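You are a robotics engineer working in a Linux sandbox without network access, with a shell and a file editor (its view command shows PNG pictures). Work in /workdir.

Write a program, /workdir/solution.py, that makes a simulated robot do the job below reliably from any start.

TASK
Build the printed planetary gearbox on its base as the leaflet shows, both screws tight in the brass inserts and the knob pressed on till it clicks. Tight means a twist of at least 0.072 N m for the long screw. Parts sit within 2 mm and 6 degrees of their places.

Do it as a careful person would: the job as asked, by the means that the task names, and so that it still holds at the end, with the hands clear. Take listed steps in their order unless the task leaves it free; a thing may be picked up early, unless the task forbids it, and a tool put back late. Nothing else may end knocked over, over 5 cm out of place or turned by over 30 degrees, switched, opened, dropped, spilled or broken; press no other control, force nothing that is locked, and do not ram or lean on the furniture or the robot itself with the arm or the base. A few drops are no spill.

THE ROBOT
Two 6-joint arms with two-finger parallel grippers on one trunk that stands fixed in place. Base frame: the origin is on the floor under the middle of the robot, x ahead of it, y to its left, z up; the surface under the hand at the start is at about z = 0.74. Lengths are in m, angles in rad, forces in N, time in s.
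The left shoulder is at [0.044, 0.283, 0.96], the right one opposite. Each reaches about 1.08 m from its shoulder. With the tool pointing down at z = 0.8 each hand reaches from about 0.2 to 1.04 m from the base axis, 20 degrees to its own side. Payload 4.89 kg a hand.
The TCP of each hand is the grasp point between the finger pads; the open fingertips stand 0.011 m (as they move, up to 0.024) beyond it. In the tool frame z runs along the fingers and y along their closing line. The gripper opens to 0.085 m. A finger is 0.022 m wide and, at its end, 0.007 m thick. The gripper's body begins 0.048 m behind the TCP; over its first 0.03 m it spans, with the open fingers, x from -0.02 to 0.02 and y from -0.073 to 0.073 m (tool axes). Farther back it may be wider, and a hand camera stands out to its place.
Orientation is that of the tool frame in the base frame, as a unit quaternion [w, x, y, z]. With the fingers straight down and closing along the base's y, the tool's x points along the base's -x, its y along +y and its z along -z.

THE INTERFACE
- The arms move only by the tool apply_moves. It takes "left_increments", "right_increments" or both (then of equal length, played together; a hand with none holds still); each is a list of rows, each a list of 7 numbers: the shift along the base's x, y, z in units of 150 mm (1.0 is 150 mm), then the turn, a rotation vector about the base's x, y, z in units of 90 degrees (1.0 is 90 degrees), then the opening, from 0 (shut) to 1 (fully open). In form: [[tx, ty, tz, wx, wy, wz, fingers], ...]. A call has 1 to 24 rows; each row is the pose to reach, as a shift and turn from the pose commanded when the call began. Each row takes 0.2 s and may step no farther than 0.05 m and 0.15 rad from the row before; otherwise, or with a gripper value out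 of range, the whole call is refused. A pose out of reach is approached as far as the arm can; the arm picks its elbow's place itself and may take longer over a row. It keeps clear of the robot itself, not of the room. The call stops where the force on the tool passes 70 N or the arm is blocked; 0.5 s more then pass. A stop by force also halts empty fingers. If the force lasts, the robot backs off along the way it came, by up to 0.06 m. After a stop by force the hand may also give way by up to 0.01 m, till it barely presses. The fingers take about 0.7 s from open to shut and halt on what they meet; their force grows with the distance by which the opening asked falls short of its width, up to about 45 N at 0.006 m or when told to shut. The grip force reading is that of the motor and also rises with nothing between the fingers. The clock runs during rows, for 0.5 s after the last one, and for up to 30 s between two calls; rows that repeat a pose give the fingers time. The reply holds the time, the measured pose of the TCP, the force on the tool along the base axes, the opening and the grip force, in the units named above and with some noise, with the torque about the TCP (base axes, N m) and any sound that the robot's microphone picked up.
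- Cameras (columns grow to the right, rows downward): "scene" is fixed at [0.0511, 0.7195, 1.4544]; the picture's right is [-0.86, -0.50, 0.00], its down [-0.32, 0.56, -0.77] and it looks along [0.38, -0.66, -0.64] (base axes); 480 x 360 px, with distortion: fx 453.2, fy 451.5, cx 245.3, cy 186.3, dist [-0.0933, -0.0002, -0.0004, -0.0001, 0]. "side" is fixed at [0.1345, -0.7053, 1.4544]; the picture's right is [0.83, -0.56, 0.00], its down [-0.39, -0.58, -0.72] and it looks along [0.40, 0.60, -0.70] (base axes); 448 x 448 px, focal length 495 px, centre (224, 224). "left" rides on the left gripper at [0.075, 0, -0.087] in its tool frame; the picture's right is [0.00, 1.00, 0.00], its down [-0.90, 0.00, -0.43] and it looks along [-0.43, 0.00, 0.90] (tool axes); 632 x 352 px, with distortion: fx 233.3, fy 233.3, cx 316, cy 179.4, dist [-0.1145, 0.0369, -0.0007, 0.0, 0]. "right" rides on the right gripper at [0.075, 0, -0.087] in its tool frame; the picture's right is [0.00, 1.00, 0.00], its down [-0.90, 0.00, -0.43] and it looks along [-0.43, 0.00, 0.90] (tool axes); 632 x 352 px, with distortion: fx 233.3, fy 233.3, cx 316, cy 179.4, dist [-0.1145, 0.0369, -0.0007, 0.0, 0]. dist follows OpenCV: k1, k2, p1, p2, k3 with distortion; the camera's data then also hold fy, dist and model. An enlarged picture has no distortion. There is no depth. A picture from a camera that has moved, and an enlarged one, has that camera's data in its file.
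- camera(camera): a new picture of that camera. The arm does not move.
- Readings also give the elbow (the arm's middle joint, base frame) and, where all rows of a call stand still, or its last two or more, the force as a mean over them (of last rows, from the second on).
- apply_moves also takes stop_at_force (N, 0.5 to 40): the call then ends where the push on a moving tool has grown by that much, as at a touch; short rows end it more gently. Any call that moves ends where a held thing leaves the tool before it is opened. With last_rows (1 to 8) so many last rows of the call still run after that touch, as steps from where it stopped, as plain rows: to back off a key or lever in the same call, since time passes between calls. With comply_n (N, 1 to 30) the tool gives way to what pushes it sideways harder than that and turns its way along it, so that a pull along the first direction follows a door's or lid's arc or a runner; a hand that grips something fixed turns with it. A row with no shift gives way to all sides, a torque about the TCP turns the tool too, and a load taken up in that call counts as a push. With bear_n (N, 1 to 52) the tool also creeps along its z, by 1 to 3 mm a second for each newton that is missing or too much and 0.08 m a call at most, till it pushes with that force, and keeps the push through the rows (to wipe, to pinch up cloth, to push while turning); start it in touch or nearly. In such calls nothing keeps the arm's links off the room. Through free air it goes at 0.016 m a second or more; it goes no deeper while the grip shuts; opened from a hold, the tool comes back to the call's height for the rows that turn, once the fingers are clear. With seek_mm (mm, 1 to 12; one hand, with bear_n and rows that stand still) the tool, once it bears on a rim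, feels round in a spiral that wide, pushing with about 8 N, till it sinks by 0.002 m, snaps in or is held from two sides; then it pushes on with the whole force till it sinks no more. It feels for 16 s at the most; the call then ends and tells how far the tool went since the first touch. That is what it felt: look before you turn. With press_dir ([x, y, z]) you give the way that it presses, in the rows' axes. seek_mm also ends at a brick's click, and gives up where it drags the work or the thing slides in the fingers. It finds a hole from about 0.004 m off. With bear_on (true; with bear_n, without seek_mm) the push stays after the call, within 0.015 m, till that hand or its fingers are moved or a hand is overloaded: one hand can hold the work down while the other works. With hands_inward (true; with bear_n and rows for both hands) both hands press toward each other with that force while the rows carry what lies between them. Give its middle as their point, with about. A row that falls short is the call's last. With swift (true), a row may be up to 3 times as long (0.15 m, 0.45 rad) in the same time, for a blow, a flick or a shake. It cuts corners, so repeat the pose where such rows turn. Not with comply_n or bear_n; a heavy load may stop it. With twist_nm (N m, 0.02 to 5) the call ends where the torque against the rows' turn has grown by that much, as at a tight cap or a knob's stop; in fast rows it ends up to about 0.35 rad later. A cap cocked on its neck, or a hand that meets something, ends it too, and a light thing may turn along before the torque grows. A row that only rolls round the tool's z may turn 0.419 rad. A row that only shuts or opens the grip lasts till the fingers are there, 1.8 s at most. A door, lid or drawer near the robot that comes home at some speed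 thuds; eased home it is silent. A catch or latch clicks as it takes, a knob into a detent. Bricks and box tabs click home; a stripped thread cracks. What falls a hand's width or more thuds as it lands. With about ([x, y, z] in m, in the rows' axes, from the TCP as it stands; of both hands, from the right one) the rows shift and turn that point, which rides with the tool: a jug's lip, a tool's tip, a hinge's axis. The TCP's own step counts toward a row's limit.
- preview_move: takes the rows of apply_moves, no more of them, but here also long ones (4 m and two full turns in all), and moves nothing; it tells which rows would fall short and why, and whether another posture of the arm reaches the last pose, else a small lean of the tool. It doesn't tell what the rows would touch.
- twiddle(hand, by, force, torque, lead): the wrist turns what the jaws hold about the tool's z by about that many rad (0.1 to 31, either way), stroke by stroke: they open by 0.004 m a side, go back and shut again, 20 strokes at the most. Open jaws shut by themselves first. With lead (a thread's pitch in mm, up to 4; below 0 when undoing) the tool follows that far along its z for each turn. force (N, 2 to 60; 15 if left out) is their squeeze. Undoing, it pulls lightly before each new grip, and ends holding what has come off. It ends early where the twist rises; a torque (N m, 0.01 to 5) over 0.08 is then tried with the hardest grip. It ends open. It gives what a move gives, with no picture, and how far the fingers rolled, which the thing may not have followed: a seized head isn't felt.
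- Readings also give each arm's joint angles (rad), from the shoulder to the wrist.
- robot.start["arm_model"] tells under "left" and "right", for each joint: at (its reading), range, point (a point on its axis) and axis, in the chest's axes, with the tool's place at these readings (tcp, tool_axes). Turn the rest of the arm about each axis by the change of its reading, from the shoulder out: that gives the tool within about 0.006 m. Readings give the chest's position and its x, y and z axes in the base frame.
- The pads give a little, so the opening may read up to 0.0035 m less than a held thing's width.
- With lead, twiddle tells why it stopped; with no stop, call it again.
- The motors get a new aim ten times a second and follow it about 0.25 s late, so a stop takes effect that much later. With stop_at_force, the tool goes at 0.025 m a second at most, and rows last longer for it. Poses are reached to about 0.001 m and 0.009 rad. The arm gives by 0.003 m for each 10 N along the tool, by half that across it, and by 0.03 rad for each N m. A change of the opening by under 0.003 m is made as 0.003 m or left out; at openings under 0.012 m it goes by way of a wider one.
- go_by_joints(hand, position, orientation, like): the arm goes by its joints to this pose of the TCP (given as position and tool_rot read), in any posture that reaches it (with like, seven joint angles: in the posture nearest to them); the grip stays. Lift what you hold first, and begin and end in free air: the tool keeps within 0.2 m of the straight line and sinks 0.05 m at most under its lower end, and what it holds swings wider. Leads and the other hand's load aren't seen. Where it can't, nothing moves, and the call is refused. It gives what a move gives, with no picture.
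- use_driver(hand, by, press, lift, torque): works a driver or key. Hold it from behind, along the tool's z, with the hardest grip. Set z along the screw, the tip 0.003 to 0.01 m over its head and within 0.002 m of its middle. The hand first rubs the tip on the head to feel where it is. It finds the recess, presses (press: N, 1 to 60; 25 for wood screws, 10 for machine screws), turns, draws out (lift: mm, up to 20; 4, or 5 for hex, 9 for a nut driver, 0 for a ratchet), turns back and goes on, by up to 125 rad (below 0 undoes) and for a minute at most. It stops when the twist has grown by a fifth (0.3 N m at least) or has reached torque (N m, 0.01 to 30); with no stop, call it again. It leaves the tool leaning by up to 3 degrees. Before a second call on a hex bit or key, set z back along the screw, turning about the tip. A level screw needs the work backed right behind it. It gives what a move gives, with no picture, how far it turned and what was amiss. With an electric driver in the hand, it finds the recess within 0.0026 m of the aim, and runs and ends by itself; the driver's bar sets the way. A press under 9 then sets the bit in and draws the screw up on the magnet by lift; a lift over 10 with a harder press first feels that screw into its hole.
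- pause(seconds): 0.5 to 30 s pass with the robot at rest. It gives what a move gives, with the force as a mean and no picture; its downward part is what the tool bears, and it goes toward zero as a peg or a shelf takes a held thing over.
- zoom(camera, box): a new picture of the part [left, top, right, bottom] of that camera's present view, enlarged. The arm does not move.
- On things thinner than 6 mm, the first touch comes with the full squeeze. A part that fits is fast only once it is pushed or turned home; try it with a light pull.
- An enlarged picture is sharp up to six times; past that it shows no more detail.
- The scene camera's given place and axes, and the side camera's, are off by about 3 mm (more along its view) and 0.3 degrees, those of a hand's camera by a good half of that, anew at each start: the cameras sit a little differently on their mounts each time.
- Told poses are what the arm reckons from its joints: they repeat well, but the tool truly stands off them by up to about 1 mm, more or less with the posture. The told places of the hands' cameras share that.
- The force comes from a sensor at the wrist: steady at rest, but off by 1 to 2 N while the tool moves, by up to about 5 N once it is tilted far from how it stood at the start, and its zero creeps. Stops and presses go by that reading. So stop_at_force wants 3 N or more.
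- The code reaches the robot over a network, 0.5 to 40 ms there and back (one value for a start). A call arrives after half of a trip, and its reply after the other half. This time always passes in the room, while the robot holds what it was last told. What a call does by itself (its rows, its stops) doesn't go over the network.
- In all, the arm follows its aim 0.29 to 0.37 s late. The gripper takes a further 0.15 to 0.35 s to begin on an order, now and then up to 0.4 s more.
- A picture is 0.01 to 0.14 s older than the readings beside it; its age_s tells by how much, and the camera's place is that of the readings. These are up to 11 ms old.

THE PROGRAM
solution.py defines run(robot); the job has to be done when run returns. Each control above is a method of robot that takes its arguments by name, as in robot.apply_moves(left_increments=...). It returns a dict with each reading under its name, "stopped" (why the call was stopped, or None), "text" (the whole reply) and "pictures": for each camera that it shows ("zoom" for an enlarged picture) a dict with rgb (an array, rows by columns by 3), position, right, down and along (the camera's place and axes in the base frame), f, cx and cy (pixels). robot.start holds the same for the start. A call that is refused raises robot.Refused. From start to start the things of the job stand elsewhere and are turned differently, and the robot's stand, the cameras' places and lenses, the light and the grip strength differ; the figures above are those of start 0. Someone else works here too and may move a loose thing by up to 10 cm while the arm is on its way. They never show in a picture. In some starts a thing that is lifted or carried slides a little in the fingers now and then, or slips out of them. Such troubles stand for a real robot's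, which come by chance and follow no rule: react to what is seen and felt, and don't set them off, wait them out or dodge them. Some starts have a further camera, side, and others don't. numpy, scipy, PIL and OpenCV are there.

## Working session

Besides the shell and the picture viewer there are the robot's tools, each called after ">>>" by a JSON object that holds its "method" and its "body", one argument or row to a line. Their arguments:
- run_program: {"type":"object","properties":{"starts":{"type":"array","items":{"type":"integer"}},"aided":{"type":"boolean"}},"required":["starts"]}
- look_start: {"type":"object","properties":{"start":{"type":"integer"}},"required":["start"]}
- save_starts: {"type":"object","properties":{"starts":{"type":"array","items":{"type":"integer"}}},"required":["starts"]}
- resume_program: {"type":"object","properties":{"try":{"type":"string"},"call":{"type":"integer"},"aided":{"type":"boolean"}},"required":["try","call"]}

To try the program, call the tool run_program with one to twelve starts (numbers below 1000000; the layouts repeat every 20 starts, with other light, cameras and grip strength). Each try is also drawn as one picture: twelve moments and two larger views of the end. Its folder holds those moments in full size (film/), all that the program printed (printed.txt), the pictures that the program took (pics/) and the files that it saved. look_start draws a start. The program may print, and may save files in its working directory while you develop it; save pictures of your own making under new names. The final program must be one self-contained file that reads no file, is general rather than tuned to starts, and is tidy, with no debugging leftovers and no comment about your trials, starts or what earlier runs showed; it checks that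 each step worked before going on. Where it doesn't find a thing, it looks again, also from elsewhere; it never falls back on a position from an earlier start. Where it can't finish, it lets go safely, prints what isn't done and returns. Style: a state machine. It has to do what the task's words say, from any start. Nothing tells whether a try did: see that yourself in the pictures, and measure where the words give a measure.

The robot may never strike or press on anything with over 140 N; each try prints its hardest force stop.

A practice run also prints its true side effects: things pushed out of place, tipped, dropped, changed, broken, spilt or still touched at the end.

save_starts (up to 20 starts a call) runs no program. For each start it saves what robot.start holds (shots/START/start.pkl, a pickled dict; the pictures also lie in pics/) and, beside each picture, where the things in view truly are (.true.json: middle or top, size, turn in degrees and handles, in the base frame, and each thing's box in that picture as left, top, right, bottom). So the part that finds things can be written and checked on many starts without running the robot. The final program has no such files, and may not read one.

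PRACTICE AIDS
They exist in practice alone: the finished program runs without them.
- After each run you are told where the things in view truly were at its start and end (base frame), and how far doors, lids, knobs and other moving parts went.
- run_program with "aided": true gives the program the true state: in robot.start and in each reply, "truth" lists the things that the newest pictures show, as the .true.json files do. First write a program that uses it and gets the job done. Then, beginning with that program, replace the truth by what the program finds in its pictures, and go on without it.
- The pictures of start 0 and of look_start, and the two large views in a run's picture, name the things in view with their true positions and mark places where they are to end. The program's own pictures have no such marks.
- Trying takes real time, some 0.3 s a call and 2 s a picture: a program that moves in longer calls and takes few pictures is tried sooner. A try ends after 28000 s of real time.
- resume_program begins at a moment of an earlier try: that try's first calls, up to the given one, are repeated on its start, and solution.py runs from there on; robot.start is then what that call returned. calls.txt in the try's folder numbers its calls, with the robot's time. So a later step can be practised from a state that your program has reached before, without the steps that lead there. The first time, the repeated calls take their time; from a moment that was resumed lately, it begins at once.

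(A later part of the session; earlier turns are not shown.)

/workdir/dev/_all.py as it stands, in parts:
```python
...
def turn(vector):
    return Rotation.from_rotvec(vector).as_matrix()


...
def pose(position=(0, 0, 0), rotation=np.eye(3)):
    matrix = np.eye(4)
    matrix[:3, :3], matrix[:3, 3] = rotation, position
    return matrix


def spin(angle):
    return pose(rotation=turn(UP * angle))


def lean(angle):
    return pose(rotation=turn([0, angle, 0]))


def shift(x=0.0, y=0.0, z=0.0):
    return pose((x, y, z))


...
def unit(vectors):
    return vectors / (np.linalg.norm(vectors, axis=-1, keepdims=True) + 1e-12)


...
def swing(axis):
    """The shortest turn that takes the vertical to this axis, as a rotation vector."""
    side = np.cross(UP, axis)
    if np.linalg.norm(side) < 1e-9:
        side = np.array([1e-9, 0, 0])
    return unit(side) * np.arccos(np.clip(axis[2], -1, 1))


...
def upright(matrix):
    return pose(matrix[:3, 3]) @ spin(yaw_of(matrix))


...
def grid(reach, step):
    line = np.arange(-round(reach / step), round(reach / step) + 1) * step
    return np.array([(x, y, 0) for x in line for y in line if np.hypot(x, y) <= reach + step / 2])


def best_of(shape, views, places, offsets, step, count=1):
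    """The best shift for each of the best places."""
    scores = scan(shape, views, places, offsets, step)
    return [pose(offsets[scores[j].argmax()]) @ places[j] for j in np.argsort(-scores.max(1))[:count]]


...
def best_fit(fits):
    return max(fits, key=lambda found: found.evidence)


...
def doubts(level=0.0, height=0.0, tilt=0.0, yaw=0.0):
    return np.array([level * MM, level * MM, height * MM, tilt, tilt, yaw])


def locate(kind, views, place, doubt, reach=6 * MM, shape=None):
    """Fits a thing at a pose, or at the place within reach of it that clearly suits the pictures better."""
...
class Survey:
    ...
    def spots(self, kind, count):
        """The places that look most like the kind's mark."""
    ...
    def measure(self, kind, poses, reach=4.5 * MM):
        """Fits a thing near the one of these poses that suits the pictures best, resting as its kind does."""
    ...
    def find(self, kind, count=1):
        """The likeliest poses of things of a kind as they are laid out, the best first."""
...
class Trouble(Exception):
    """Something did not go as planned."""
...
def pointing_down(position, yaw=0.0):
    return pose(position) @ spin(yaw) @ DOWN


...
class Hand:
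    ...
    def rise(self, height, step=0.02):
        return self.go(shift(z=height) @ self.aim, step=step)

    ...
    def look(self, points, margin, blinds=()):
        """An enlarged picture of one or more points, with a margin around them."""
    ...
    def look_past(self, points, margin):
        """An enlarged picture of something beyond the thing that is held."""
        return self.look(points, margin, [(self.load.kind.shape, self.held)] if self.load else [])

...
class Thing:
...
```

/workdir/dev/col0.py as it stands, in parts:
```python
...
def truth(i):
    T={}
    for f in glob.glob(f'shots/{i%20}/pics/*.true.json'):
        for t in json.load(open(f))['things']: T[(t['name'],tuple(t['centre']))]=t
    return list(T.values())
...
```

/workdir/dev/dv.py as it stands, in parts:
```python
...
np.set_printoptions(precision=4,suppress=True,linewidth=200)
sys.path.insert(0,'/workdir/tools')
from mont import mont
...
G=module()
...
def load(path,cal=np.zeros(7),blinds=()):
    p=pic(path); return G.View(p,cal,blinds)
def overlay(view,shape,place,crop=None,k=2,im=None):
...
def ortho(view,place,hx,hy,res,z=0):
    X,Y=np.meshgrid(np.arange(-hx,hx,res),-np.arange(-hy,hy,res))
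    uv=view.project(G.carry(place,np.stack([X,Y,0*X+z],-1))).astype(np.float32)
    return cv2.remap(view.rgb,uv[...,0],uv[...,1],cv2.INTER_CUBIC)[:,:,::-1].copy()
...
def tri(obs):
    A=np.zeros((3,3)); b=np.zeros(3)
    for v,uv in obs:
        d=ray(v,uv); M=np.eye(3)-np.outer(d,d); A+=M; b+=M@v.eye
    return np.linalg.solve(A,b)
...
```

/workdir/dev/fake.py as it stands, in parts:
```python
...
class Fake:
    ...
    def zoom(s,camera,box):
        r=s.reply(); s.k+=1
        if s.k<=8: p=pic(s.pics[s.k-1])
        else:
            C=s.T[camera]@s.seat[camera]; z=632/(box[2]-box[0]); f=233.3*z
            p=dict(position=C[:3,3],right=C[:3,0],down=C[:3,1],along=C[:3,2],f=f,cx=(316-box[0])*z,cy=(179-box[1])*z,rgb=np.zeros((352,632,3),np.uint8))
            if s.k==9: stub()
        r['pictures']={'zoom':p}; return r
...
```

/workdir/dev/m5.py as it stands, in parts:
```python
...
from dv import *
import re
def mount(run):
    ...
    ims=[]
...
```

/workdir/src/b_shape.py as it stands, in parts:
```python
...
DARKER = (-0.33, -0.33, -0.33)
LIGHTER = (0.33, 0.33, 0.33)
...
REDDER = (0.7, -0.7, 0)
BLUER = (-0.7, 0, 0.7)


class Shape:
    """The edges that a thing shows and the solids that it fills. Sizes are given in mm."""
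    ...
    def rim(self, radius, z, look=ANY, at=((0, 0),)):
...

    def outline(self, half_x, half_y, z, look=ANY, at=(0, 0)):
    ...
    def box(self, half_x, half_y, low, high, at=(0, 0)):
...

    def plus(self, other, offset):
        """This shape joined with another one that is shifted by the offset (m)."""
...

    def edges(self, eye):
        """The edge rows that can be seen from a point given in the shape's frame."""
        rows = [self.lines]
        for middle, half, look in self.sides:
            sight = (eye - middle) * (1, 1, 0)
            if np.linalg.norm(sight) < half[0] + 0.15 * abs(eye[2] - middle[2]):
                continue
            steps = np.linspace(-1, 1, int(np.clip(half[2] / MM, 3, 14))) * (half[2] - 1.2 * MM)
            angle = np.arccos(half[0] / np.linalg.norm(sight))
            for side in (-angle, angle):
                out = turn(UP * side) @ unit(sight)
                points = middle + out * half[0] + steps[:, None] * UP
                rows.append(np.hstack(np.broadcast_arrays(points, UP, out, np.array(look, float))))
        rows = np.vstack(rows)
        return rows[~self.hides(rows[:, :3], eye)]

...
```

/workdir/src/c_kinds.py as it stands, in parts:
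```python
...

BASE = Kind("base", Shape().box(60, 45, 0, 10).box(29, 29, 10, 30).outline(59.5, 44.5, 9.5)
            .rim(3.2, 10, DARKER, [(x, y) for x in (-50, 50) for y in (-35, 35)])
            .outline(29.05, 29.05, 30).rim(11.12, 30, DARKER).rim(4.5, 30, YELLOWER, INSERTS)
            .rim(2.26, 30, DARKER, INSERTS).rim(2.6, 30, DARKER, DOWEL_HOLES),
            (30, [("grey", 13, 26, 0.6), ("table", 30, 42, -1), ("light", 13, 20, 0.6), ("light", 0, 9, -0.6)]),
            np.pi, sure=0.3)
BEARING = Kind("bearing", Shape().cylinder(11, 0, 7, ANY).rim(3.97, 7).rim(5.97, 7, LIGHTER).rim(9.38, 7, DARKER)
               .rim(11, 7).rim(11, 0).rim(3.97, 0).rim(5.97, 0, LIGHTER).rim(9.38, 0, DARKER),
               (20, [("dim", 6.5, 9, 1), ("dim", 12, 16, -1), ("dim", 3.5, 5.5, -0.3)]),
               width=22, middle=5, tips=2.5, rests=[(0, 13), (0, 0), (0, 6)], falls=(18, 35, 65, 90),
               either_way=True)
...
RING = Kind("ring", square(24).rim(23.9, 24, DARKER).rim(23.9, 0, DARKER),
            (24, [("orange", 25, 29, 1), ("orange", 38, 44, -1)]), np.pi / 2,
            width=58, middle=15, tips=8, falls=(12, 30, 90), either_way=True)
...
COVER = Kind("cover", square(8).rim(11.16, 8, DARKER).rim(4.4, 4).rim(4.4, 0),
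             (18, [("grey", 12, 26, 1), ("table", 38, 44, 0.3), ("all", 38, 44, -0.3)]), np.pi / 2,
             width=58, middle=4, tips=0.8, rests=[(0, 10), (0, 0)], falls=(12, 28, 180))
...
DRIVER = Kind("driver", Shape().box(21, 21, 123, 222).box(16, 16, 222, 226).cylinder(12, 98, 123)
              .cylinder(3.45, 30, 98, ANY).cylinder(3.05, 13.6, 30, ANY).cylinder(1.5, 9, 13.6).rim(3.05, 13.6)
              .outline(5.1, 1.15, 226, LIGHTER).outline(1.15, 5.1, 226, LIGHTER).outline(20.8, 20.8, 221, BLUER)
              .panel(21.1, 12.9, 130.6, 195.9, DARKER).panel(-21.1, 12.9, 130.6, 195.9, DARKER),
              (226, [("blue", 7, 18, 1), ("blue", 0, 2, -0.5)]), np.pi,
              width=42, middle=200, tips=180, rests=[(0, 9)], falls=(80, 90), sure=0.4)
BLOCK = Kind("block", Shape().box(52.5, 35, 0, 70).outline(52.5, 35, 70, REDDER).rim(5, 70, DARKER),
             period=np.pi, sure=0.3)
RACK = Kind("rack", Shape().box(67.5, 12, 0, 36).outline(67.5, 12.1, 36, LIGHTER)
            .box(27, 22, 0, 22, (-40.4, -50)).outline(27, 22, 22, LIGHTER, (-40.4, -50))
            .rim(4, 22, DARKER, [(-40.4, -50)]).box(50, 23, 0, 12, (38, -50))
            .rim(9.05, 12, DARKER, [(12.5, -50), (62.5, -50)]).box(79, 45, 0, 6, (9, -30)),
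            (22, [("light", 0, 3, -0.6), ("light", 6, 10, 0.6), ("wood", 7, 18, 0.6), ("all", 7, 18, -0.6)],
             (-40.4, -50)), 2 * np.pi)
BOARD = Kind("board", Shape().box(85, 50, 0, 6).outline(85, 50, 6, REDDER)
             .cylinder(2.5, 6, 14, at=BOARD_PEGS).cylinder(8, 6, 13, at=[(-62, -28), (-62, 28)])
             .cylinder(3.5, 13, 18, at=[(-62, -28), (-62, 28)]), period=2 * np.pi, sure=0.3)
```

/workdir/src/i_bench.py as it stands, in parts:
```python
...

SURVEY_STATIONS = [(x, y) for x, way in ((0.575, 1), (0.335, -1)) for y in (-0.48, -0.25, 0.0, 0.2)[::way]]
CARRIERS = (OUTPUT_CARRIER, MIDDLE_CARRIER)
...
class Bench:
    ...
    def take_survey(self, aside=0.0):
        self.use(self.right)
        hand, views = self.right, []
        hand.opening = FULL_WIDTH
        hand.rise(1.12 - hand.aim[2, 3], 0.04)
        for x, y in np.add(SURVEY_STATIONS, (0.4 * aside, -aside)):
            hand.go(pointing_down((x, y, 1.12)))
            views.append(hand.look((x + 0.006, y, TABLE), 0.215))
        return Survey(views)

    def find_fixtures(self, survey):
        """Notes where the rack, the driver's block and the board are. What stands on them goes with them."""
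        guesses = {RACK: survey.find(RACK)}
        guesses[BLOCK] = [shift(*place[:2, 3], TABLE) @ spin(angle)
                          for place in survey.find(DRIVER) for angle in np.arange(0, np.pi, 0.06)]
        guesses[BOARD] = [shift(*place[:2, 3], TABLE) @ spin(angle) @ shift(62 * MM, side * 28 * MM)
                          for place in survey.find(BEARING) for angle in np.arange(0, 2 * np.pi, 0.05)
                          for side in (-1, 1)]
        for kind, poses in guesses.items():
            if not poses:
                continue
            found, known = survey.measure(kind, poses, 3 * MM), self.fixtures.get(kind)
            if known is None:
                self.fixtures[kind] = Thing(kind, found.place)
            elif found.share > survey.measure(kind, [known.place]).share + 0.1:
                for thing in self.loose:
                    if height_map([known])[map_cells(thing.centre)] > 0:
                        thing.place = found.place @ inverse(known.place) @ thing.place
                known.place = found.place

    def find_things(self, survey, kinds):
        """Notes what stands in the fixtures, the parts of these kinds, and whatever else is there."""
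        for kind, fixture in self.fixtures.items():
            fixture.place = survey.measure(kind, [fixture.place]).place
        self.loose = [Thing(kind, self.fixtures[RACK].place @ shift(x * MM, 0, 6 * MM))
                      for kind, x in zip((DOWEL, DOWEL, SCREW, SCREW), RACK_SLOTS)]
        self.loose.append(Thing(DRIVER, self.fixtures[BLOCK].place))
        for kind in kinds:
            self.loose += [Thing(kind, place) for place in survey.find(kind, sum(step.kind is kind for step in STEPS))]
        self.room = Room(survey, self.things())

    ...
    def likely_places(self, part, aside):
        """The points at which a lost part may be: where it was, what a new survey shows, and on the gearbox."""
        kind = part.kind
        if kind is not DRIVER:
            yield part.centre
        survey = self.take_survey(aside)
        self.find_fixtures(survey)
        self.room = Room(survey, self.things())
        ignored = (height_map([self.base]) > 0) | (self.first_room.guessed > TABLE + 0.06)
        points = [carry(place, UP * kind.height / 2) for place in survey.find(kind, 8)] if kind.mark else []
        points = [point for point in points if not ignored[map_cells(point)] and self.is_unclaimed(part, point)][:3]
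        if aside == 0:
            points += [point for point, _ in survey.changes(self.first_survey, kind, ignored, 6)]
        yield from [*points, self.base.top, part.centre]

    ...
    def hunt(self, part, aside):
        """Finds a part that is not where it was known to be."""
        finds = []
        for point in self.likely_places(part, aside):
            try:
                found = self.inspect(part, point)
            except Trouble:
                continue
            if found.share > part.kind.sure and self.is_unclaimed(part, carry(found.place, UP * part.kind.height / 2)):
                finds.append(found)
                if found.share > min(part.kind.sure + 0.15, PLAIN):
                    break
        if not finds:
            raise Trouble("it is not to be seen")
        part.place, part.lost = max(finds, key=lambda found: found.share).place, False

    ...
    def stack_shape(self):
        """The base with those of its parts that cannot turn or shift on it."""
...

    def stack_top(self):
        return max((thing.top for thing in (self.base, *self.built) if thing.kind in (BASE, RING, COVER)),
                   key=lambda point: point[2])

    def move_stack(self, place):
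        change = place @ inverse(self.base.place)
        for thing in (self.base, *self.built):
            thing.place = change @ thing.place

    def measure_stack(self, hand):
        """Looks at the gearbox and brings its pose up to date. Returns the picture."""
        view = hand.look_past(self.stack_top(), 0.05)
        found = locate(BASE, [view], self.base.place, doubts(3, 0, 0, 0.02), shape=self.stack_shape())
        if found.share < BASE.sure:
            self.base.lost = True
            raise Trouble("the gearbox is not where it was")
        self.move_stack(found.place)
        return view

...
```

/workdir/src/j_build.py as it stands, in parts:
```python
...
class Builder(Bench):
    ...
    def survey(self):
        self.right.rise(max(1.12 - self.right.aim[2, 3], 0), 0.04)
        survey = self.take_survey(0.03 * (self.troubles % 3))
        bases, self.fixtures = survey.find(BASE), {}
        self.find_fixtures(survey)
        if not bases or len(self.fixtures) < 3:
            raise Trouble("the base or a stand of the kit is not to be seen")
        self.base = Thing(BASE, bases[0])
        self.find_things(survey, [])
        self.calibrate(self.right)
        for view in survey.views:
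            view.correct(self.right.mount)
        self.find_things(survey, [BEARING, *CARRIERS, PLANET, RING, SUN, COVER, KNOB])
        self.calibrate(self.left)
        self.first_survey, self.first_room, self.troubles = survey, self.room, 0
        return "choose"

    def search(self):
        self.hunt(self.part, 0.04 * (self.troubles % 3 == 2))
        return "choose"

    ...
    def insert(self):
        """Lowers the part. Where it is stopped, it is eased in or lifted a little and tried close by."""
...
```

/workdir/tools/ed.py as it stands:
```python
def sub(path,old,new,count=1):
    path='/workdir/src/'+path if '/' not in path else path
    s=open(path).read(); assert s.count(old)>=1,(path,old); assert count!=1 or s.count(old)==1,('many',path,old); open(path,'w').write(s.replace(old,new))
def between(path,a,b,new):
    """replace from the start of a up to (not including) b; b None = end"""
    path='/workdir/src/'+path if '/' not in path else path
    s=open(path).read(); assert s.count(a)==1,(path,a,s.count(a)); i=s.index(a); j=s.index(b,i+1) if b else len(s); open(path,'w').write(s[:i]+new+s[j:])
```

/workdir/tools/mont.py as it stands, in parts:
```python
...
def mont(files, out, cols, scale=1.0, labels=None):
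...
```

```bash
cd /workdir; awk '/^== pick \[the screws/{f=1} f' runs/023_start77/log.txt | cut -c1-200 | head -60; grep -h measure_stack runs/023_*/log.txt | awk '{print $(NF-4)}' | sort -n | awk '{a[NR]=$1} END{print a[1],a[int(NR*0.05)],a[int(NR*0.25)],a[int(NR*0.5)],a[int(NR*0.9)]}'
```

```text
== pick [the screws tightened and the driver back in its block] call 440 t=806 real 1838 cpu 88
    measure_part   #444 [ 560.15 -349.58  740.46] yaw  114.9 tilt  0.2 share 0.93  moved -0.61 -0.19  0.46
      go<pick              #445 r [ 559.40 -349.50  992.80] yaw  -65.5 tilt  0.1 err  -0.0   0.1  -0.0 F   0.4   1.1  -0.1 w 54.0 
      go<pick              #446 r [ 558.90 -349.60  943.00] yaw  -65.5 tilt  0.1 err  -0.5   0.0   0.2 F   0.1   1.4   0.2 w 54.0 
      set_fingers<pick     #447 r [ 559.10 -349.50  943.20] yaw  -65.5 tilt  0.1 err  -0.3   0.1   0.4 F   0.3   1.5   0.3 w 42.0 
      go<rise              #448 r [ 559.20 -349.50 1018.10] yaw  -65.5 tilt  0.1 err  -0.2   0.1   0.3 F   0.2   0.8  -3.1 w 42.0 
    grasp          #450 [ 561.25 -349.29  815.16] yaw  114.3 tilt  0.6 share 0.67  in tool  0.26 -0.21  0.21 
== carry [the screws tightened and the driver back in its block] call 450 t=824 real 1862 cpu 89
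== steady [the screws tightened and the driver back in its block] call 450 t=824 real 1862 cpu 89
    measure_stack  #454 [ 414.62  -53.56  740.00] yaw   11.9 tilt  0.0 share 0.69  moved -0.09 -0.05 -0.00
      go<steady            #455 l [ 406.20  -15.90  778.80] yaw  -78.6 tilt 34.5 err  -0.5   0.0   0.1 F  -0.2  -0.4   1.4 w 73.9 
      go<steady            #456 l [ 406.80  -16.00  768.00] yaw  -78.4 tilt 34.5 err   0.1  -0.1   4.3 F  -0.1   0.2   2.4 w 73.9 STOP
      bear<steady          #457 l [ 406.60  -14.50  769.20] yaw  -78.5 tilt 34.7 err  -0.1   1.4   1.2 F  -1.9   0.9  18.5 w 68.9 
== drive [the screws tightened and the driver back in its block] call 457 t=844 real 1965 cpu 90
    grasp          #461 [ 385.94  -36.19  859.26] yaw  -90.4 tilt  0.5 share 0.60  in tool -0.19 -0.24 -0.30 
    measure_stack  #462 [ 414.63  -53.76  740.00] yaw   11.2 tilt  0.0 share 0.49  moved  0.01 -0.20 -0.00
    drive          #463 [ 388.85  -35.96  769.00] yaw -153.8 tilt  0.0 share 0.51  moved  0.68  0.11 -0.00
      #464 apply_moves: stopped in row 9 (left hand): the held thing left the tool; the commanded pose is now the measured one
      go<drive             #466 r [ 388.60  -36.30 1036.40] yaw   89.7 tilt  0.9 err   0.0   0.1  -0.0 F   0.2   0.5  -2.9 w 42.0 
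the screws tightened and the driver back in its block: the controller broke the call off; the robot may have moved
== recover [the screws tightened and the driver back in its block] call 466 t=857 real 2704 cpu 91
      go<rise              #467 r [ 384.80  -38.20 1023.90] yaw   90.2 tilt  1.9 err  -3.8  -1.8 -12.5 F   0.1   0.1  -2.6 w 42.0 
the screws tightened and the driver back in its block: the hand did not get to its place
== recover [the screws tightened and the driver back in its block] call 469 t=891 real 2768 cpu 91
      go<rise              #470 r [ 556.00 -351.20 1030.10] yaw  -64.8 tilt  2.0 err  -3.5  -2.1 -12.8 F   0.0   1.4  -2.9 w 42.0 
the screws tightened and the driver back in its block: the hand did not get to its place
== recover [the screws tightened and the driver back in its block] call 471 t=894 real 2793 cpu 91
      go<rise              #472 r [ 556.10 -351.20 1030.10] yaw  -64.8 tilt  2.0 err  -3.4  -2.1 -12.8 F  -0.1   1.5  -2.9 w 42.0 
the screws tightened and the driver back in its block: the hand did not get to its place
== recover [the screws tightened and the driver back in its block] call 473 t=897 real 2818 cpu 91
      go<rise              #474 r [ 556.10 -351.20 1030.10] yaw  -64.8 tilt  2.0 err  -3.4  -2.1 -12.8 F  -0.0   1.5  -2.9 w 42.0 
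the screws tightened and the driver back in its block: the hand did not get to its place
== recover [the screws tightened and the driver back in its block] call 475 t=900 real 2842 cpu 91
      go<rise              #476 r [ 556.10 -351.20 1030.10] yaw  -64.8 tilt  2.0 err  -3.4  -2.1 -12.8 F   0.0   1.5  -2.9 w 42.0 
the screws tightened and the driver back in its block: the hand did not get to its place
== recover [the screws tightened and the driver back in its block] call 477 t=903 real 2868 cpu 91
      go<rise              #478 r [ 556.10 -351.20 1030.10] yaw  -64.8 tilt  1.9 err  -3.4  -2.1 -12.8 F   0.0   1.5  -2.9 w 42.0 
the screws tightened and the driver back in its block: the hand did not get to its place
== recover [the screws tightened and the driver back in its block] call 479 t=906 real 2894 cpu 92
      go<rise              #480 r [ 556.10 -351.20 1030.10] yaw  -64.8 tilt  1.9 err  -3.4  -2.1 -12.8 F   0.1   1.5  -2.9 w 42.0 
the screws tightened and the driver back in its block: the hand did not get to its place
== recover [the screws tightened and the driver back in its block] call 481 t=908 real 2920 cpu 92
      go<rise              #482 r [ 556.10 -351.20 1030.10] yaw  -64.8 tilt  1.9 err  -3.4  -2.1 -12.8 F   0.1   1.5  -2.9 w 42.0 
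the screws tightened and the driver back in its block: the hand did not get to its place
== give_up [the screws tightened and the driver back in its block] call 483 t=911 real 2947 cpu 92
      go<rise              #484 r [ 556.10 -351.20 1030.10] yaw  -64.8 tilt  1.9 err  -3.4  -2.1 -12.8 F   0.1   1.5  -2.9 w 42.0 
the screws tightened and the driver back in its block: the hand did not get to its place
== give_up [the screws tightened and the driver back in its block] call 485 t=914 real 2974 cpu 92
      go<rise              #486 r [ 556.00 -351.20 1030.10] yaw  -64.8 tilt  2.0 err  -3.5  -2.1 -12.8 F   0.1   1.5  -3.0 w 42.0 
the screws tightened and the driver back in its block: the hand did not get to its place
== give_up [the screws tightened and the driver back in its block] call 487 t=917 real 3001 cpu 92
      go<rise              #488 r [ 556.00 -351.20 1030.10] yaw  -64.8 tilt  2.0 err  -3.5  -2.1 -12.8 F   0.1   1.5  -3.0 w 42.0 
the screws tightened and the driver back in its block: the hand did not get to its place
== give_up [the screws tightened and the driver back in its block] call 489 t=920 real 3027 cpu 92
      go<rise              #490 r [ 556.00 -351.20 1030.10] yaw  -64.8 tilt  2.0 err  -3.5  -2.1 -12.8 F   0.1   1.5  -3.0 w 42.0 
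the screws tightened and the driver back in its block: the hand did not get to its place
== give_up [the screws tightened and the driver back in its block] call 491 t=923 real 3053 cpu 92
== report [the screws tightened and the driver back in its block] call 491 t=923 real 3053 cpu 92
Not done: the screws tightened and the driver back in its block; the knob
END index 18 calls 491 real 3053 cpu 92 mem 281 
0.15 0.43 0.59 0.71 0.95
```

```bash
cd /workdir; cat > /tmp/e4.py <<'EOF'
import sys; sys.path.insert(0,'/workdir/tools')
from ed import *
# E
sub('c_kinds.py','''              (226, [("blue", 7, 18, 1), ("blue", 0, 2, -0.5)]), np.pi,
              width=42, middle=200, tips=180, rests=[(0, 9)], falls=(80, 90), sure=0.4)''','''              (135, [("blue", 0, 20, 1)]), np.pi, width=42, middle=200, tips=180, sure=0.4)''')
sub('c_kinds.py','''.outline(5.1, 1.15, 226, LIGHTER).outline(1.15, 5.1, 226, LIGHTER).outline(20.8, 20.8, 221, BLUER)''','''.outline(5.1, 1.15, 226, LIGHTER).outline(1.15, 5.1, 226, LIGHTER)''')
sub('b_shape.py','BLUER = (-0.7, 0, 0.7)\n','')
sub('c_kinds.py','''Shape().box(52.5, 35, 0, 70).outline(52.5, 35, 70, REDDER).rim(5, 70, DARKER),
             period''','''Shape().box(52.5, 35, 0, 70).outline(52.5, 35, 70).outline(52.5, 35, 0, REDDER)
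             .rim(5, 70, DARKER), period''')
between('i_bench.py','    def find_fixtures','''        guesses[BOARD]''','''    def find_driver(self, survey):
        """Looks closely at the tall blue thing in a survey. Notes where its block is and returns the driver's pose."""
        for spot, _ in survey.spots(DRIVER, 2):
            views = []
            for y in (0.07, -0.07):
                self.right.go(pointing_down((spot[0] + 0.01, spot[1] + y, SURVEY_HEIGHT)))
                views.append(self.right.look([spot + 0.09 * UP, spot - 0.1 * UP], 0.065))
            places = [shift(*spot[:2], TABLE) @ spin(angle) for angle in np.arange(0, np.pi, 0.1)]
            driver = best_fit(locate(DRIVER, views, start, doubts(5, 2, 0.03, 0.05), 3 * MM)
                              for start in best_of(DRIVER.shape, views, places, grid(0.03, 2.5 * MM), 2.5 * MM, 3))
            for view in views:
                view.blinds.append((DRIVER.shape, driver.place))
            block = locate(BLOCK, views, shift(z=TABLE - driver.place[2, 3]) @ upright(driver.place), doubts(5, 0, 0, 0.8))
            if driver.share > DRIVER.sure and block.share > BLOCK.sure:
                self.fixtures[BLOCK] = Thing(BLOCK, block.place)
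                return driver.place
        raise Trouble("the driver is not to be seen in its block")

    def find_fixtures(self, survey):
        """Notes where the rack and the board are. What stands on them goes with them."""
        guesses = {RACK: survey.find(RACK)}
''')
sub('i_bench.py','''SURVEY_STATIONS =''','''SURVEY_HEIGHT = 1.12
SURVEY_STATIONS =''')
sub('i_bench.py','hand.rise(1.12 - hand.aim[2, 3], 0.04)','hand.rise(SURVEY_HEIGHT - hand.aim[2, 3], 0.04)')
sub('i_bench.py','hand.go(pointing_down((x, y, 1.12)))','hand.go(pointing_down((x, y, SURVEY_HEIGHT)))')
sub('i_bench.py','''    def find_things(self, survey, kinds):
        """Notes what stands in the fixtures, the parts of these kinds, and whatever else is there."""
        for kind, fixture in self.fixtures.items():
            fixture.place = survey.measure(kind, [fixture.place]).place
''','''    def find_things(self, survey, driver, kinds):
        """Notes the driver, what stands in the rack, the parts of these kinds, and whatever else is there."""
        for kind in (RACK, BOARD):
            self.fixtures[kind].place = survey.measure(kind, [self.fixtures[kind].place]).place
''')
sub('i_bench.py','self.loose.append(Thing(DRIVER, self.fixtures[BLOCK].place))','self.loose.append(Thing(DRIVER, driver))')
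sub('i_bench.py','''        if kind is not DRIVER:
            yield part.centre
''','''        yield part.centre
''')
sub('j_build.py','''        self.right.rise(max(1.12 - self.right.aim[2, 3], 0), 0.04)
''','''        self.right.rise(max(SURVEY_HEIGHT - self.right.aim[2, 3], 0), 0.04)
''')
sub('j_build.py','''        self.find_fixtures(survey)
        if not bases''','''        driver = self.find_driver(survey)
        self.find_fixtures(survey)
        if not bases''')
sub('j_build.py','self.find_things(survey, [])','self.find_things(survey, driver, [])')
sub('j_build.py','self.find_things(survey, [BEARING','self.find_things(survey, driver, [BEARING')
sub('j_build.py','''        self.hunt(self.part, 0.04 * (self.troubles % 3 == 2))
        return "choose"''','''        part, aside = self.part, 0.04 * (self.troubles % 3 == 2)
        part.place = self.find_driver(self.take_survey(aside)) if part.kind is DRIVER else self.hunt(part, aside)
        part.lost = False
        return "choose"''')
sub('i_bench.py','''        """Finds a part that is not where it was known to be."""''','''        """The pose of a part that is not where it was known to be."""''')
sub('i_bench.py','''        part.place, part.lost = max(finds, key=lambda found: found.share).place, False''','''        return max(finds, key=lambda found: found.share).place''')
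# F
sub('b_shape.py','''    def edges(self, eye):''','''    def above(self, height):
        """This shape without the edges that lie lower than a height (m)."""
        upper = self.plus(Shape(), np.zeros(3))
        upper.lines = self.lines[self.lines[:, 2] >= height]
        return upper

    def edges(self, eye):''')
between('i_bench.py','    def stack_top','    def move_stack','''    def deck(self):
        """The uppermost of the gearbox's square parts."""
        return [thing for thing in (self.base, *self.built) if thing.kind in (BASE, RING, COVER)][-1]

''')
sub('i_bench.py','''        view = hand.look_past(self.stack_top(), 0.05)
        found = locate(BASE, [view], self.base.place, doubts(3, 0, 0, 0.02), shape=self.stack_shape())''','''        view, shape = hand.look_past(self.deck().top, 0.05), self.stack_shape()
        shape = shape.above(self.deck().place[2, 3] - TABLE - 0.5 * MM)
        found = locate(BASE, [view], self.base.place, doubts(3, 0, 0, 0.04), shape=shape)''')
sub('i_bench.py','self.stack_top()','self.deck().top',count=2)
EOF
python3 /tmp/e4.py; grep -n stack_top src/*.py
cat > dev/t_plate.py <<'EOF'
import sys,time; sys.path.insert(0,'/workdir/dev')
from m5 import *
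MM=1e-3; ims=[]
S=G.Shape().box(59,44,0,9).box(29,29,10,30).outline(59.5,44.5,9.5)
for r in ['023_start69','023_start72','023_start74','023_start77','023_start79']:
    l=[l for l in open(f'/workdir/runs/{r}/log.txt') if l.startswith('    base [')][0]
    x,y,z,yaw=map(float,re.search(r'\[(.*?)\]',l).group(1).split()+[re.search(r'yaw\s+(\S+)',l).group(1)])
    p=G.shift(x*MM,y*MM,z*MM)@G.spin(np.radians(yaw))
    vs=[load(f,mount(r)) for f in sorted(glob.glob(f'/workdir/runs/{r}/pics/*zoom.png'))[8:12]]
    f=G.fit(S,vs,p,G.doubts(0.01,0.01)); print(r,f.share,f.count, G.fit(G.BASE.shape,vs,p,G.doubts(0.01,0.01))[1:])
    ims+=[overlay(v,S,p,crop=400) for v in vs[:2]]
mont(ims,'/workdir/v/a.jpg',4)
EOF
python3 dev/t_plate.py
```

```text
023_start69 0.4365708664693731 188 (np.float64(0.5636793533168266), 1084)
023_start72 0.3569151420729706 166 (np.float64(0.5758303713864844), 1056)
023_start74 0.5786163522012578 159 (np.float64(0.8960745959673952), 1043)
023_start77 0.31174125403735287 157 (np.float64(0.8192624282518416), 1048)
023_start79 0.39520958083832336 167 (np.float64(0.8803829169403075), 1057)
```

View /workdir/v/a.jpg

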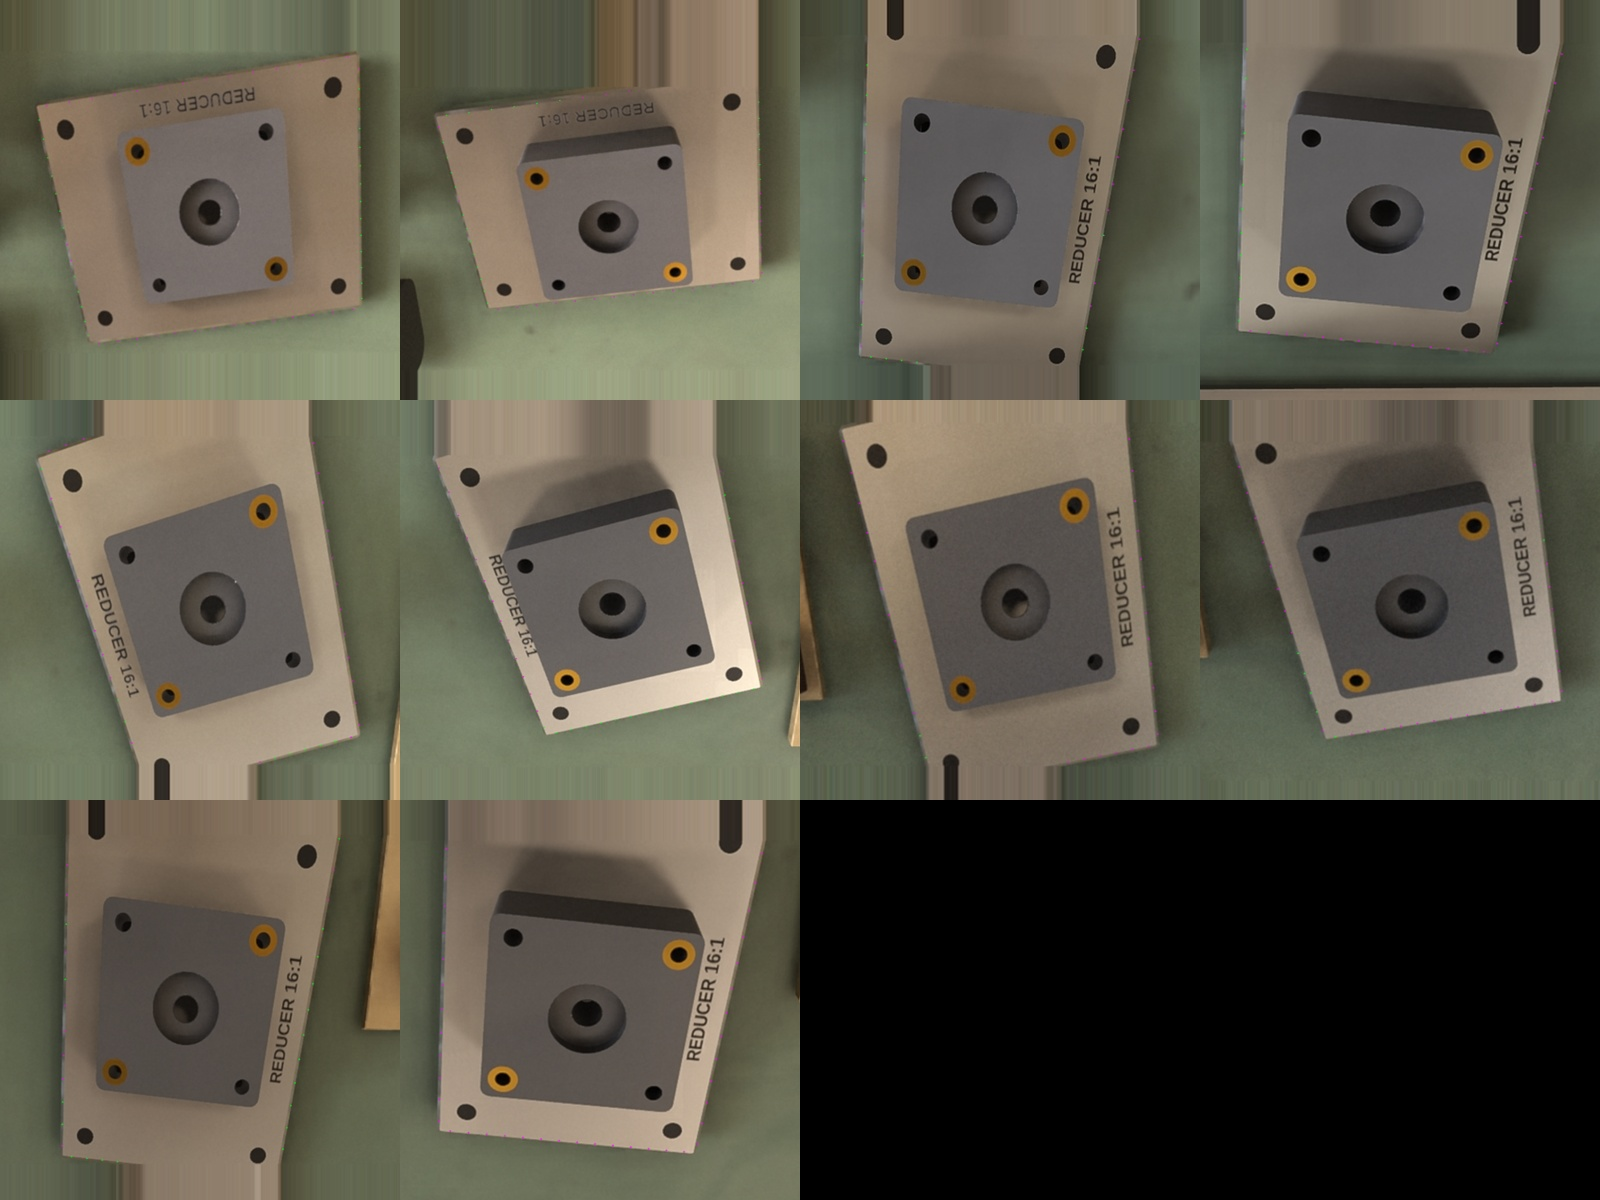

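```bash
cd /workdir; python3 - <<'EOF'
import sys; sys.path.insert(0,'/workdir/tools')
from ed import *
sub('c_kinds.py','.box(29, 29, 10, 30).outline(59.5, 44.5, 9.5)','.box(29, 29, 10, 30)')
EOF
grep -n "rummage\|^dowel\|^== search\|^planet" runs/023_start74/log.txt | cut -c1-160 | head -50; cat tools/p.py
```

```text
173:planet 3 of stage 1: it does not go in
192:planet 3 of stage 1: it does not go in
212:planet 3 of stage 1: it does not go in
232:planet 3 of stage 1: it slipped out of the fingers
237:== search [planet 3 of stage 1] call 204 t=423 real 877 cpu 75
289:dowel 1: it slipped out of the fingers
294:== search [dowel 1] call 271 t=550 real 1104 cpu 98
311:dowel 1: it is not to be seen
316:== search [dowel 1] call 332 t=700 real 1365 cpu 156
329:dowel 1: it is not to be seen
334:== search [dowel 1] call 370 t=792 real 1496 cpu 192
351:dowel 1: it is not to be seen
356:== search [dowel 1] call 431 t=948 real 1747 cpu 256
373:dowel 1: it is not to be seen
378:== search [dowel 1] call 492 t=1102 real 1991 cpu 319
391:dowel 1: it is not to be seen
396:== search [dowel 1] call 530 t=1190 real 2148 cpu 351
413:dowel 1: it is not to be seen
418:== search [dowel 1] call 591 t=1349 real 2410 cpu 417
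435:dowel 1: it is not to be seen
440:== search [dowel 1] call 652 t=1501 real 2658 cpu 478
453:dowel 1: it is not to be seen
import sys; sys.path.insert(0,'/workdir/dev')
from m5 import *
run=sys.argv[1]; calls=list(map(int,sys.argv[2:]))
mont([picof(run,c) for c in calls],'/workdir/v/a.jpg',2,1,calls)
```

```bash
cd /workdir; sed -n 280,333p runs/023_start74/log.txt | cut -c1-170; awk '$1>=271 && $1<=332 && /zoom/{printf "%s ", $1}' runs/023_start74/calls.txt
```

```text
    measure_part   #263 [ 470.88 -137.80  745.89] yaw  -89.3 tilt  0.1 share 0.76  moved  0.21 -0.32 -0.11
      go<pick              #264 r [ 470.90 -138.00  852.10] yaw   15.7 tilt  0.3 err   0.1  -0.1  -0.2 F  -0.2  -0.1   0.3 w 14.0 
      go<pick              #265 r [ 470.90 -137.70  822.60] yaw   15.7 tilt  0.3 err   0.1   0.2   0.3 F  -0.8   0.1   0.6 w 14.0 
      set_fingers<pick     #266 r [ 470.90 -137.70  822.60] yaw   15.7 tilt  0.3 err   0.1   0.2   0.3 F  -0.7  -0.0   0.6 w 4.7 
      go<rise              #267 r [ 470.80 -137.90  897.10] yaw   15.7 tilt  0.3 err  -0.0  -0.0  -0.2 F  -0.7  -0.4  -0.4 w 4.7 
    grasp          #268 [ 470.82 -137.50  820.47] yaw  -89.3 tilt  0.2 share 0.71  in tool -0.17  0.11 -0.08 
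== carry [dowel 1] call 268 t=544 real 1095 cpu 97
      #269 apply_moves: stopped in row 8 (right hand): the held thing left the tool; the commanded pose is now the measured one
      go<travel            #269 r [ 443.00   18.10  897.00] yaw   15.2 tilt  0.3 err  12.5 -73.4   5.3 F  -0.7  -0.6  -0.3 w 0.0 STOP
dowel 1: it slipped out of the fingers
== recover [dowel 1] call 269 t=546 real 1100 cpu 97
      set_fingers<back_off #270 r [ 443.10   18.20  897.10] yaw   15.2 tilt  0.3 err   0.1   0.1   0.1 F  -0.4  -0.6   0.1 w 14.0 
      go<back_off          #271 r [ 442.90   17.80  937.40] yaw   15.2 tilt  0.3 err   0.0  -0.4   0.4 F  -0.5  -0.1  -0.0 w 14.0 
== choose [dowel 1] call 271 t=550 real 1104 cpu 98
== search [dowel 1] call 271 t=550 real 1104 cpu 98
    inspect        #277 [ 453.11  -39.56  740.58] yaw  102.5 tilt 78.9 share 0.31  moved 10.14 -57.61 -1.92
      go<rise              #278 r [ 449.00   10.50 1120.00] yaw  -51.4 tilt  0.3 err  -0.2   0.3   0.0 F  -1.2  -0.3   0.4 w 85.3 
      go<take_survey       #279 r [ 575.20 -480.30 1119.50] yaw    0.0 tilt  0.0 err   0.2  -0.3  -0.5 F  -0.9  -0.7   0.5 w 85.3 
      go<take_survey       #281 r [ 574.50 -249.50 1120.00] yaw    0.0 tilt  0.0 err  -0.5   0.5   0.0 F  -0.8   0.1   0.3 w 85.3 
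      go<take_survey       #283 r [ 574.90    0.30 1119.90] yaw    0.0 tilt  0.0 err  -0.1   0.3  -0.1 F  -1.1   0.1   0.5 w 85.3 
      go<take_survey       #285 r [ 575.00  200.00 1119.90] yaw    0.0 tilt  0.0 err   0.0   0.0  -0.1 F  -1.2  -0.1   1.0 w 85.3 
      go<take_survey       #287 r [ 335.10  200.20 1120.40] yaw    0.0 tilt  0.1 err   0.1   0.2   0.4 F  -1.2   0.0  -0.1 w 85.3 
      go<take_survey       #289 r [ 335.10    0.10 1120.00] yaw    0.0 tilt  0.0 err   0.1   0.1   0.0 F  -0.9  -0.7  -0.0 w 85.3 
      go<take_survey       #291 r [ 334.30 -249.60 1119.80] yaw    0.0 tilt  0.0 err  -0.7   0.4  -0.2 F  -1.0  -0.5   0.1 w 85.3 
      go<take_survey       #293 r [ 335.00 -479.90 1120.00] yaw    0.0 tilt  0.1 err   0.0   0.1   0.0 F  -0.8  -0.5   0.4 w 85.3 
    inspect        #300 [ 483.79  -35.76  751.24] yaw   -0.0 tilt  1.2 share 0.22  moved  7.29 -1.76  8.74
    inspect        #306 [ 545.75   93.15  750.98] yaw   -0.0 tilt  1.0 share 0.22  moved  1.75  1.15  8.48
    inspect        #312 [ 449.40  -23.89  742.77] yaw  102.1 tilt 72.3 share 0.23  moved  2.90 -15.39  0.27
    inspect        #318 [ 448.65  -26.09  748.59] yaw    0.0 tilt  0.5 share 0.15  moved  9.65 21.41  6.09
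    inspect        #324 [ 432.86  108.48  773.40] yaw -117.6 tilt 73.4 share 0.32  moved 31.10 48.12  0.90
    inspect        #330 [ 453.16  -39.42  740.70] yaw  102.0 tilt 79.9 share 0.28  moved 10.18 -57.47 -1.80
dowel 1: it is not to be seen
== recover [dowel 1] call 330 t=689 real 1357 cpu 156
      set_fingers<back_off #331 r [ 449.20    9.90  859.70] yaw  -51.7 tilt  0.3 err   0.0  -0.3  -0.3 F  -1.5   0.3   0.5 w 85.3 
      go<back_off          #332 r [ 449.00   10.00  899.80] yaw  -51.7 tilt  0.3 err  -0.2  -0.2  -0.2 F  -1.1  -0.1   0.1 w 85.3 
== choose [dowel 1] call 332 t=700 real 1365 cpu 156
== search [dowel 1] call 332 t=700 real 1365 cpu 156
    inspect        #338 [ 452.80  -39.78  741.99] yaw  102.3 tilt 80.3 share 0.25  moved  9.82 -57.83 -0.51
      go<rise              #339 r [ 448.80    9.80 1120.20] yaw  -51.4 tilt  0.1 err  -0.4  -0.4   0.2 F  -1.4  -0.6   0.9 w 85.3 
      go<take_survey       #340 r [ 590.50 -520.00 1119.90] yaw    0.1 tilt  0.1 err  -0.5   0.0  -0.1 F  -0.7  -0.5   0.7 w 85.3 
      go<take_survey       #342 r [ 590.60 -289.80 1119.90] yaw    0.1 tilt  0.2 err  -0.4   0.2  -0.1 F  -0.9   0.1   0.7 w 85.3 
      go<take_survey       #344 r [ 590.70  -39.50 1119.80] yaw    0.1 tilt  0.2 err  -0.3   0.5  -0.2 F  -0.8   0.2   0.6 w 85.3 
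      go<take_survey       #346 r [ 590.40  159.80 1119.80] yaw    0.1 tilt  0.2 err  -0.6  -0.2  -0.2 F  -1.1  -0.1   0.7 w 85.3 
      go<take_survey       #348 r [ 351.00  159.80 1120.20] yaw    0.1 tilt  0.2 err  -0.0  -0.2   0.2 F  -1.3  -0.3   0.0 w 85.3 
      go<take_survey       #350 r [ 350.80  -39.70 1119.60] yaw    0.1 tilt  0.2 err  -0.2   0.3  -0.4 F  -0.9  -0.6   0.2 w 85.3 
      go<take_survey       #352 r [ 350.30 -289.60 1120.00] yaw    0.1 tilt  0.2 err  -0.7   0.4   0.0 F  -0.7  -0.6   0.3 w 85.3 
      go<take_survey       #354 r [ 350.90 -520.00 1119.90] yaw    0.1 tilt  0.2 err  -0.1   0.0  -0.1 F  -1.1  -0.6   0.3 w 85.3 
    inspect        #362 [ 390.90   63.39  748.75] yaw   -0.0 tilt  0.9 share 0.31  moved -10.86  3.02 -23.75
    inspect        #368 [ 453.22  -39.50  739.97] yaw  102.0 tilt 79.6 share 0.27  moved 10.24 -57.55 -2.53
dowel 1: it is not to be seen
== recover [dowel 1] call 368 t=781 real 1487 cpu 192
      set_fingers<back_off #369 r [ 449.60   10.30  859.90] yaw  -51.4 tilt  0.2 err   0.4   0.1  -0.1 F  -1.3   0.2   0.1 w 85.3 
      go<back_off          #370 r [ 448.90    9.90  900.20] yaw  -51.4 tilt  0.2 err  -0.3  -0.3   0.2 F  -0.9  -0.5   0.0 w 85.3 
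== choose [dowel 1] call 370 t=792 real 1496 cpu 192
273 275 277 280 282 284 286 288 290 292 294 296 298 300 302 304 306 308 310 312 314 316 318 320 322 324 326 328 330 
```

```bash
cd /workdir; python3 tools/p.py 023_start74 273 275 277 308 310 312
```

```text
(no output)
```

View /workdir/v/a.jpg

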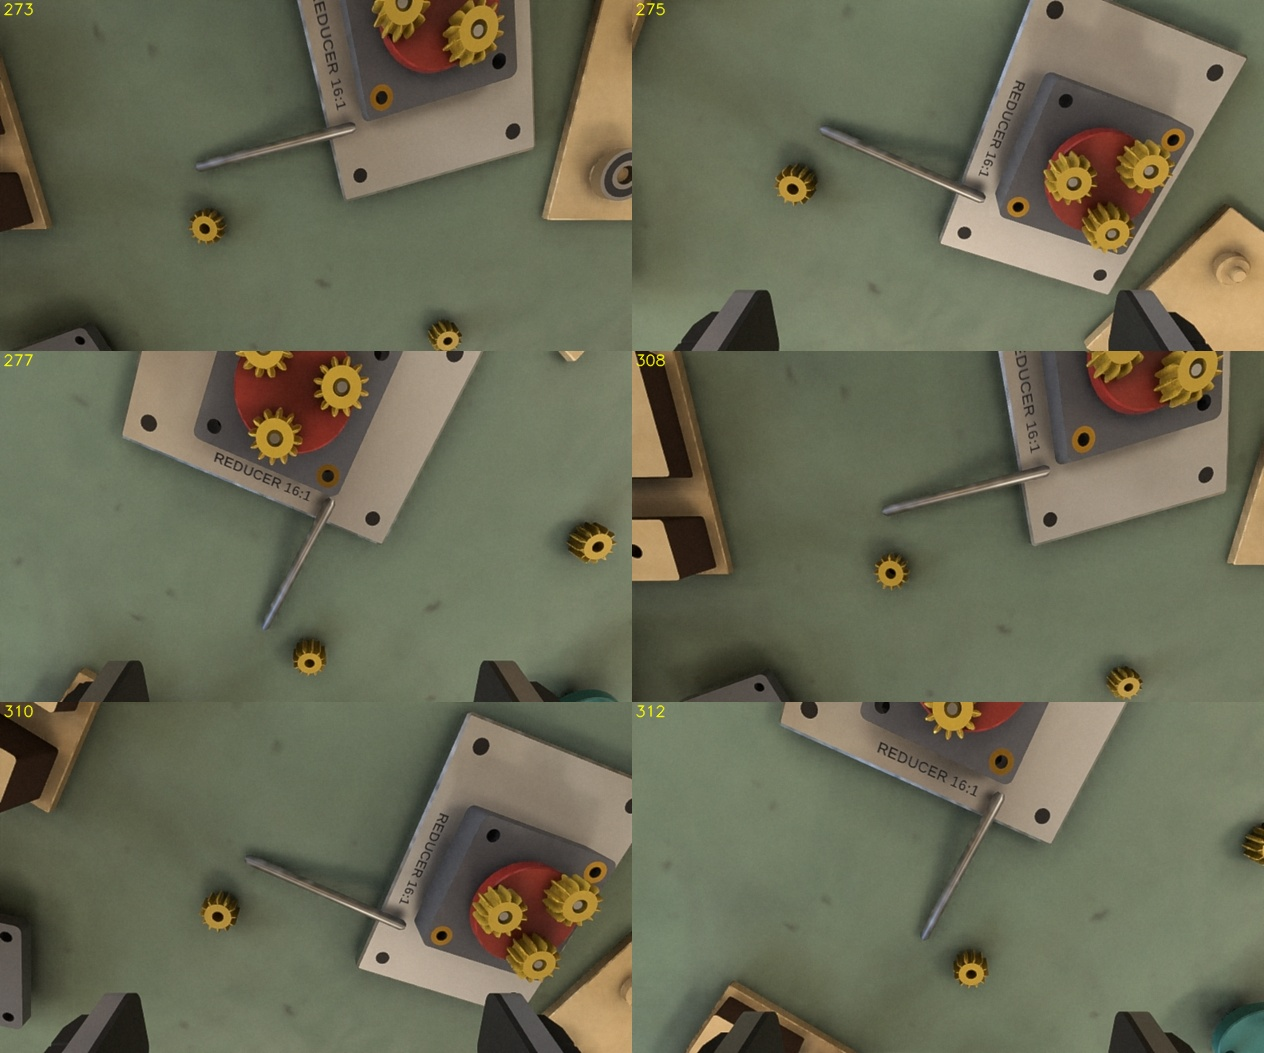

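```bash
cd /workdir; cat > dev/t_rod.py <<'EOF'
import sys,time; sys.path.insert(0,'/workdir/dev')
from m5 import *
import re
r='023_start74'
def mnt(run,h='right'):
    l=[l for l in open(f'/workdir/runs/{run}/log.txt') if 'mount '+h in l][0]
    return np.array(re.search(r'\[(.*?)\]',l).group(1).split(),float)*1e-3
A=[view(r,c) for c in (273,275,277)]; B=[view(r,c) for c in (308,310,312)]
a=tri([(A[0],(196,167)),(A[1],(821-632,129)),(A[2],(263,629-351))]); b=tri([(A[0],(355,128)),(A[1],(985-632,199)),(A[2],(333,499-351))])
print(a,b,np.linalg.norm(a-b))
ax=G.unit(b-a); truth=G.pose((a+b)/2-ax*0.039,G.turn(G.swing(ax)))
ims=[]
for v in A:
    o=ortho(v,truth@G.shift(z=0.039)@G.lean(-np.pi/2)@G.pose(rotation=G.turn([np.arctan2(*(truth@G.lean(-np.pi/2))[2,[1,2]])*-1,0,0])),0.048,0.012,0.0001)
    f=o.astype(np.float32); L=f.mean(-1,keepdims=True); ch=np.clip(128+900*(f-L)/(L+15),0,255).astype(np.uint8)
    ims+=[o,ch]
mont(ims,'/workdir/v/a.jpg',2)
EOF
python3 dev/t_rod.py
```

```text
[ 0.4562 -0.0384  0.7439] [0.4396 0.0364 0.7541] 0.07732059722502577
```

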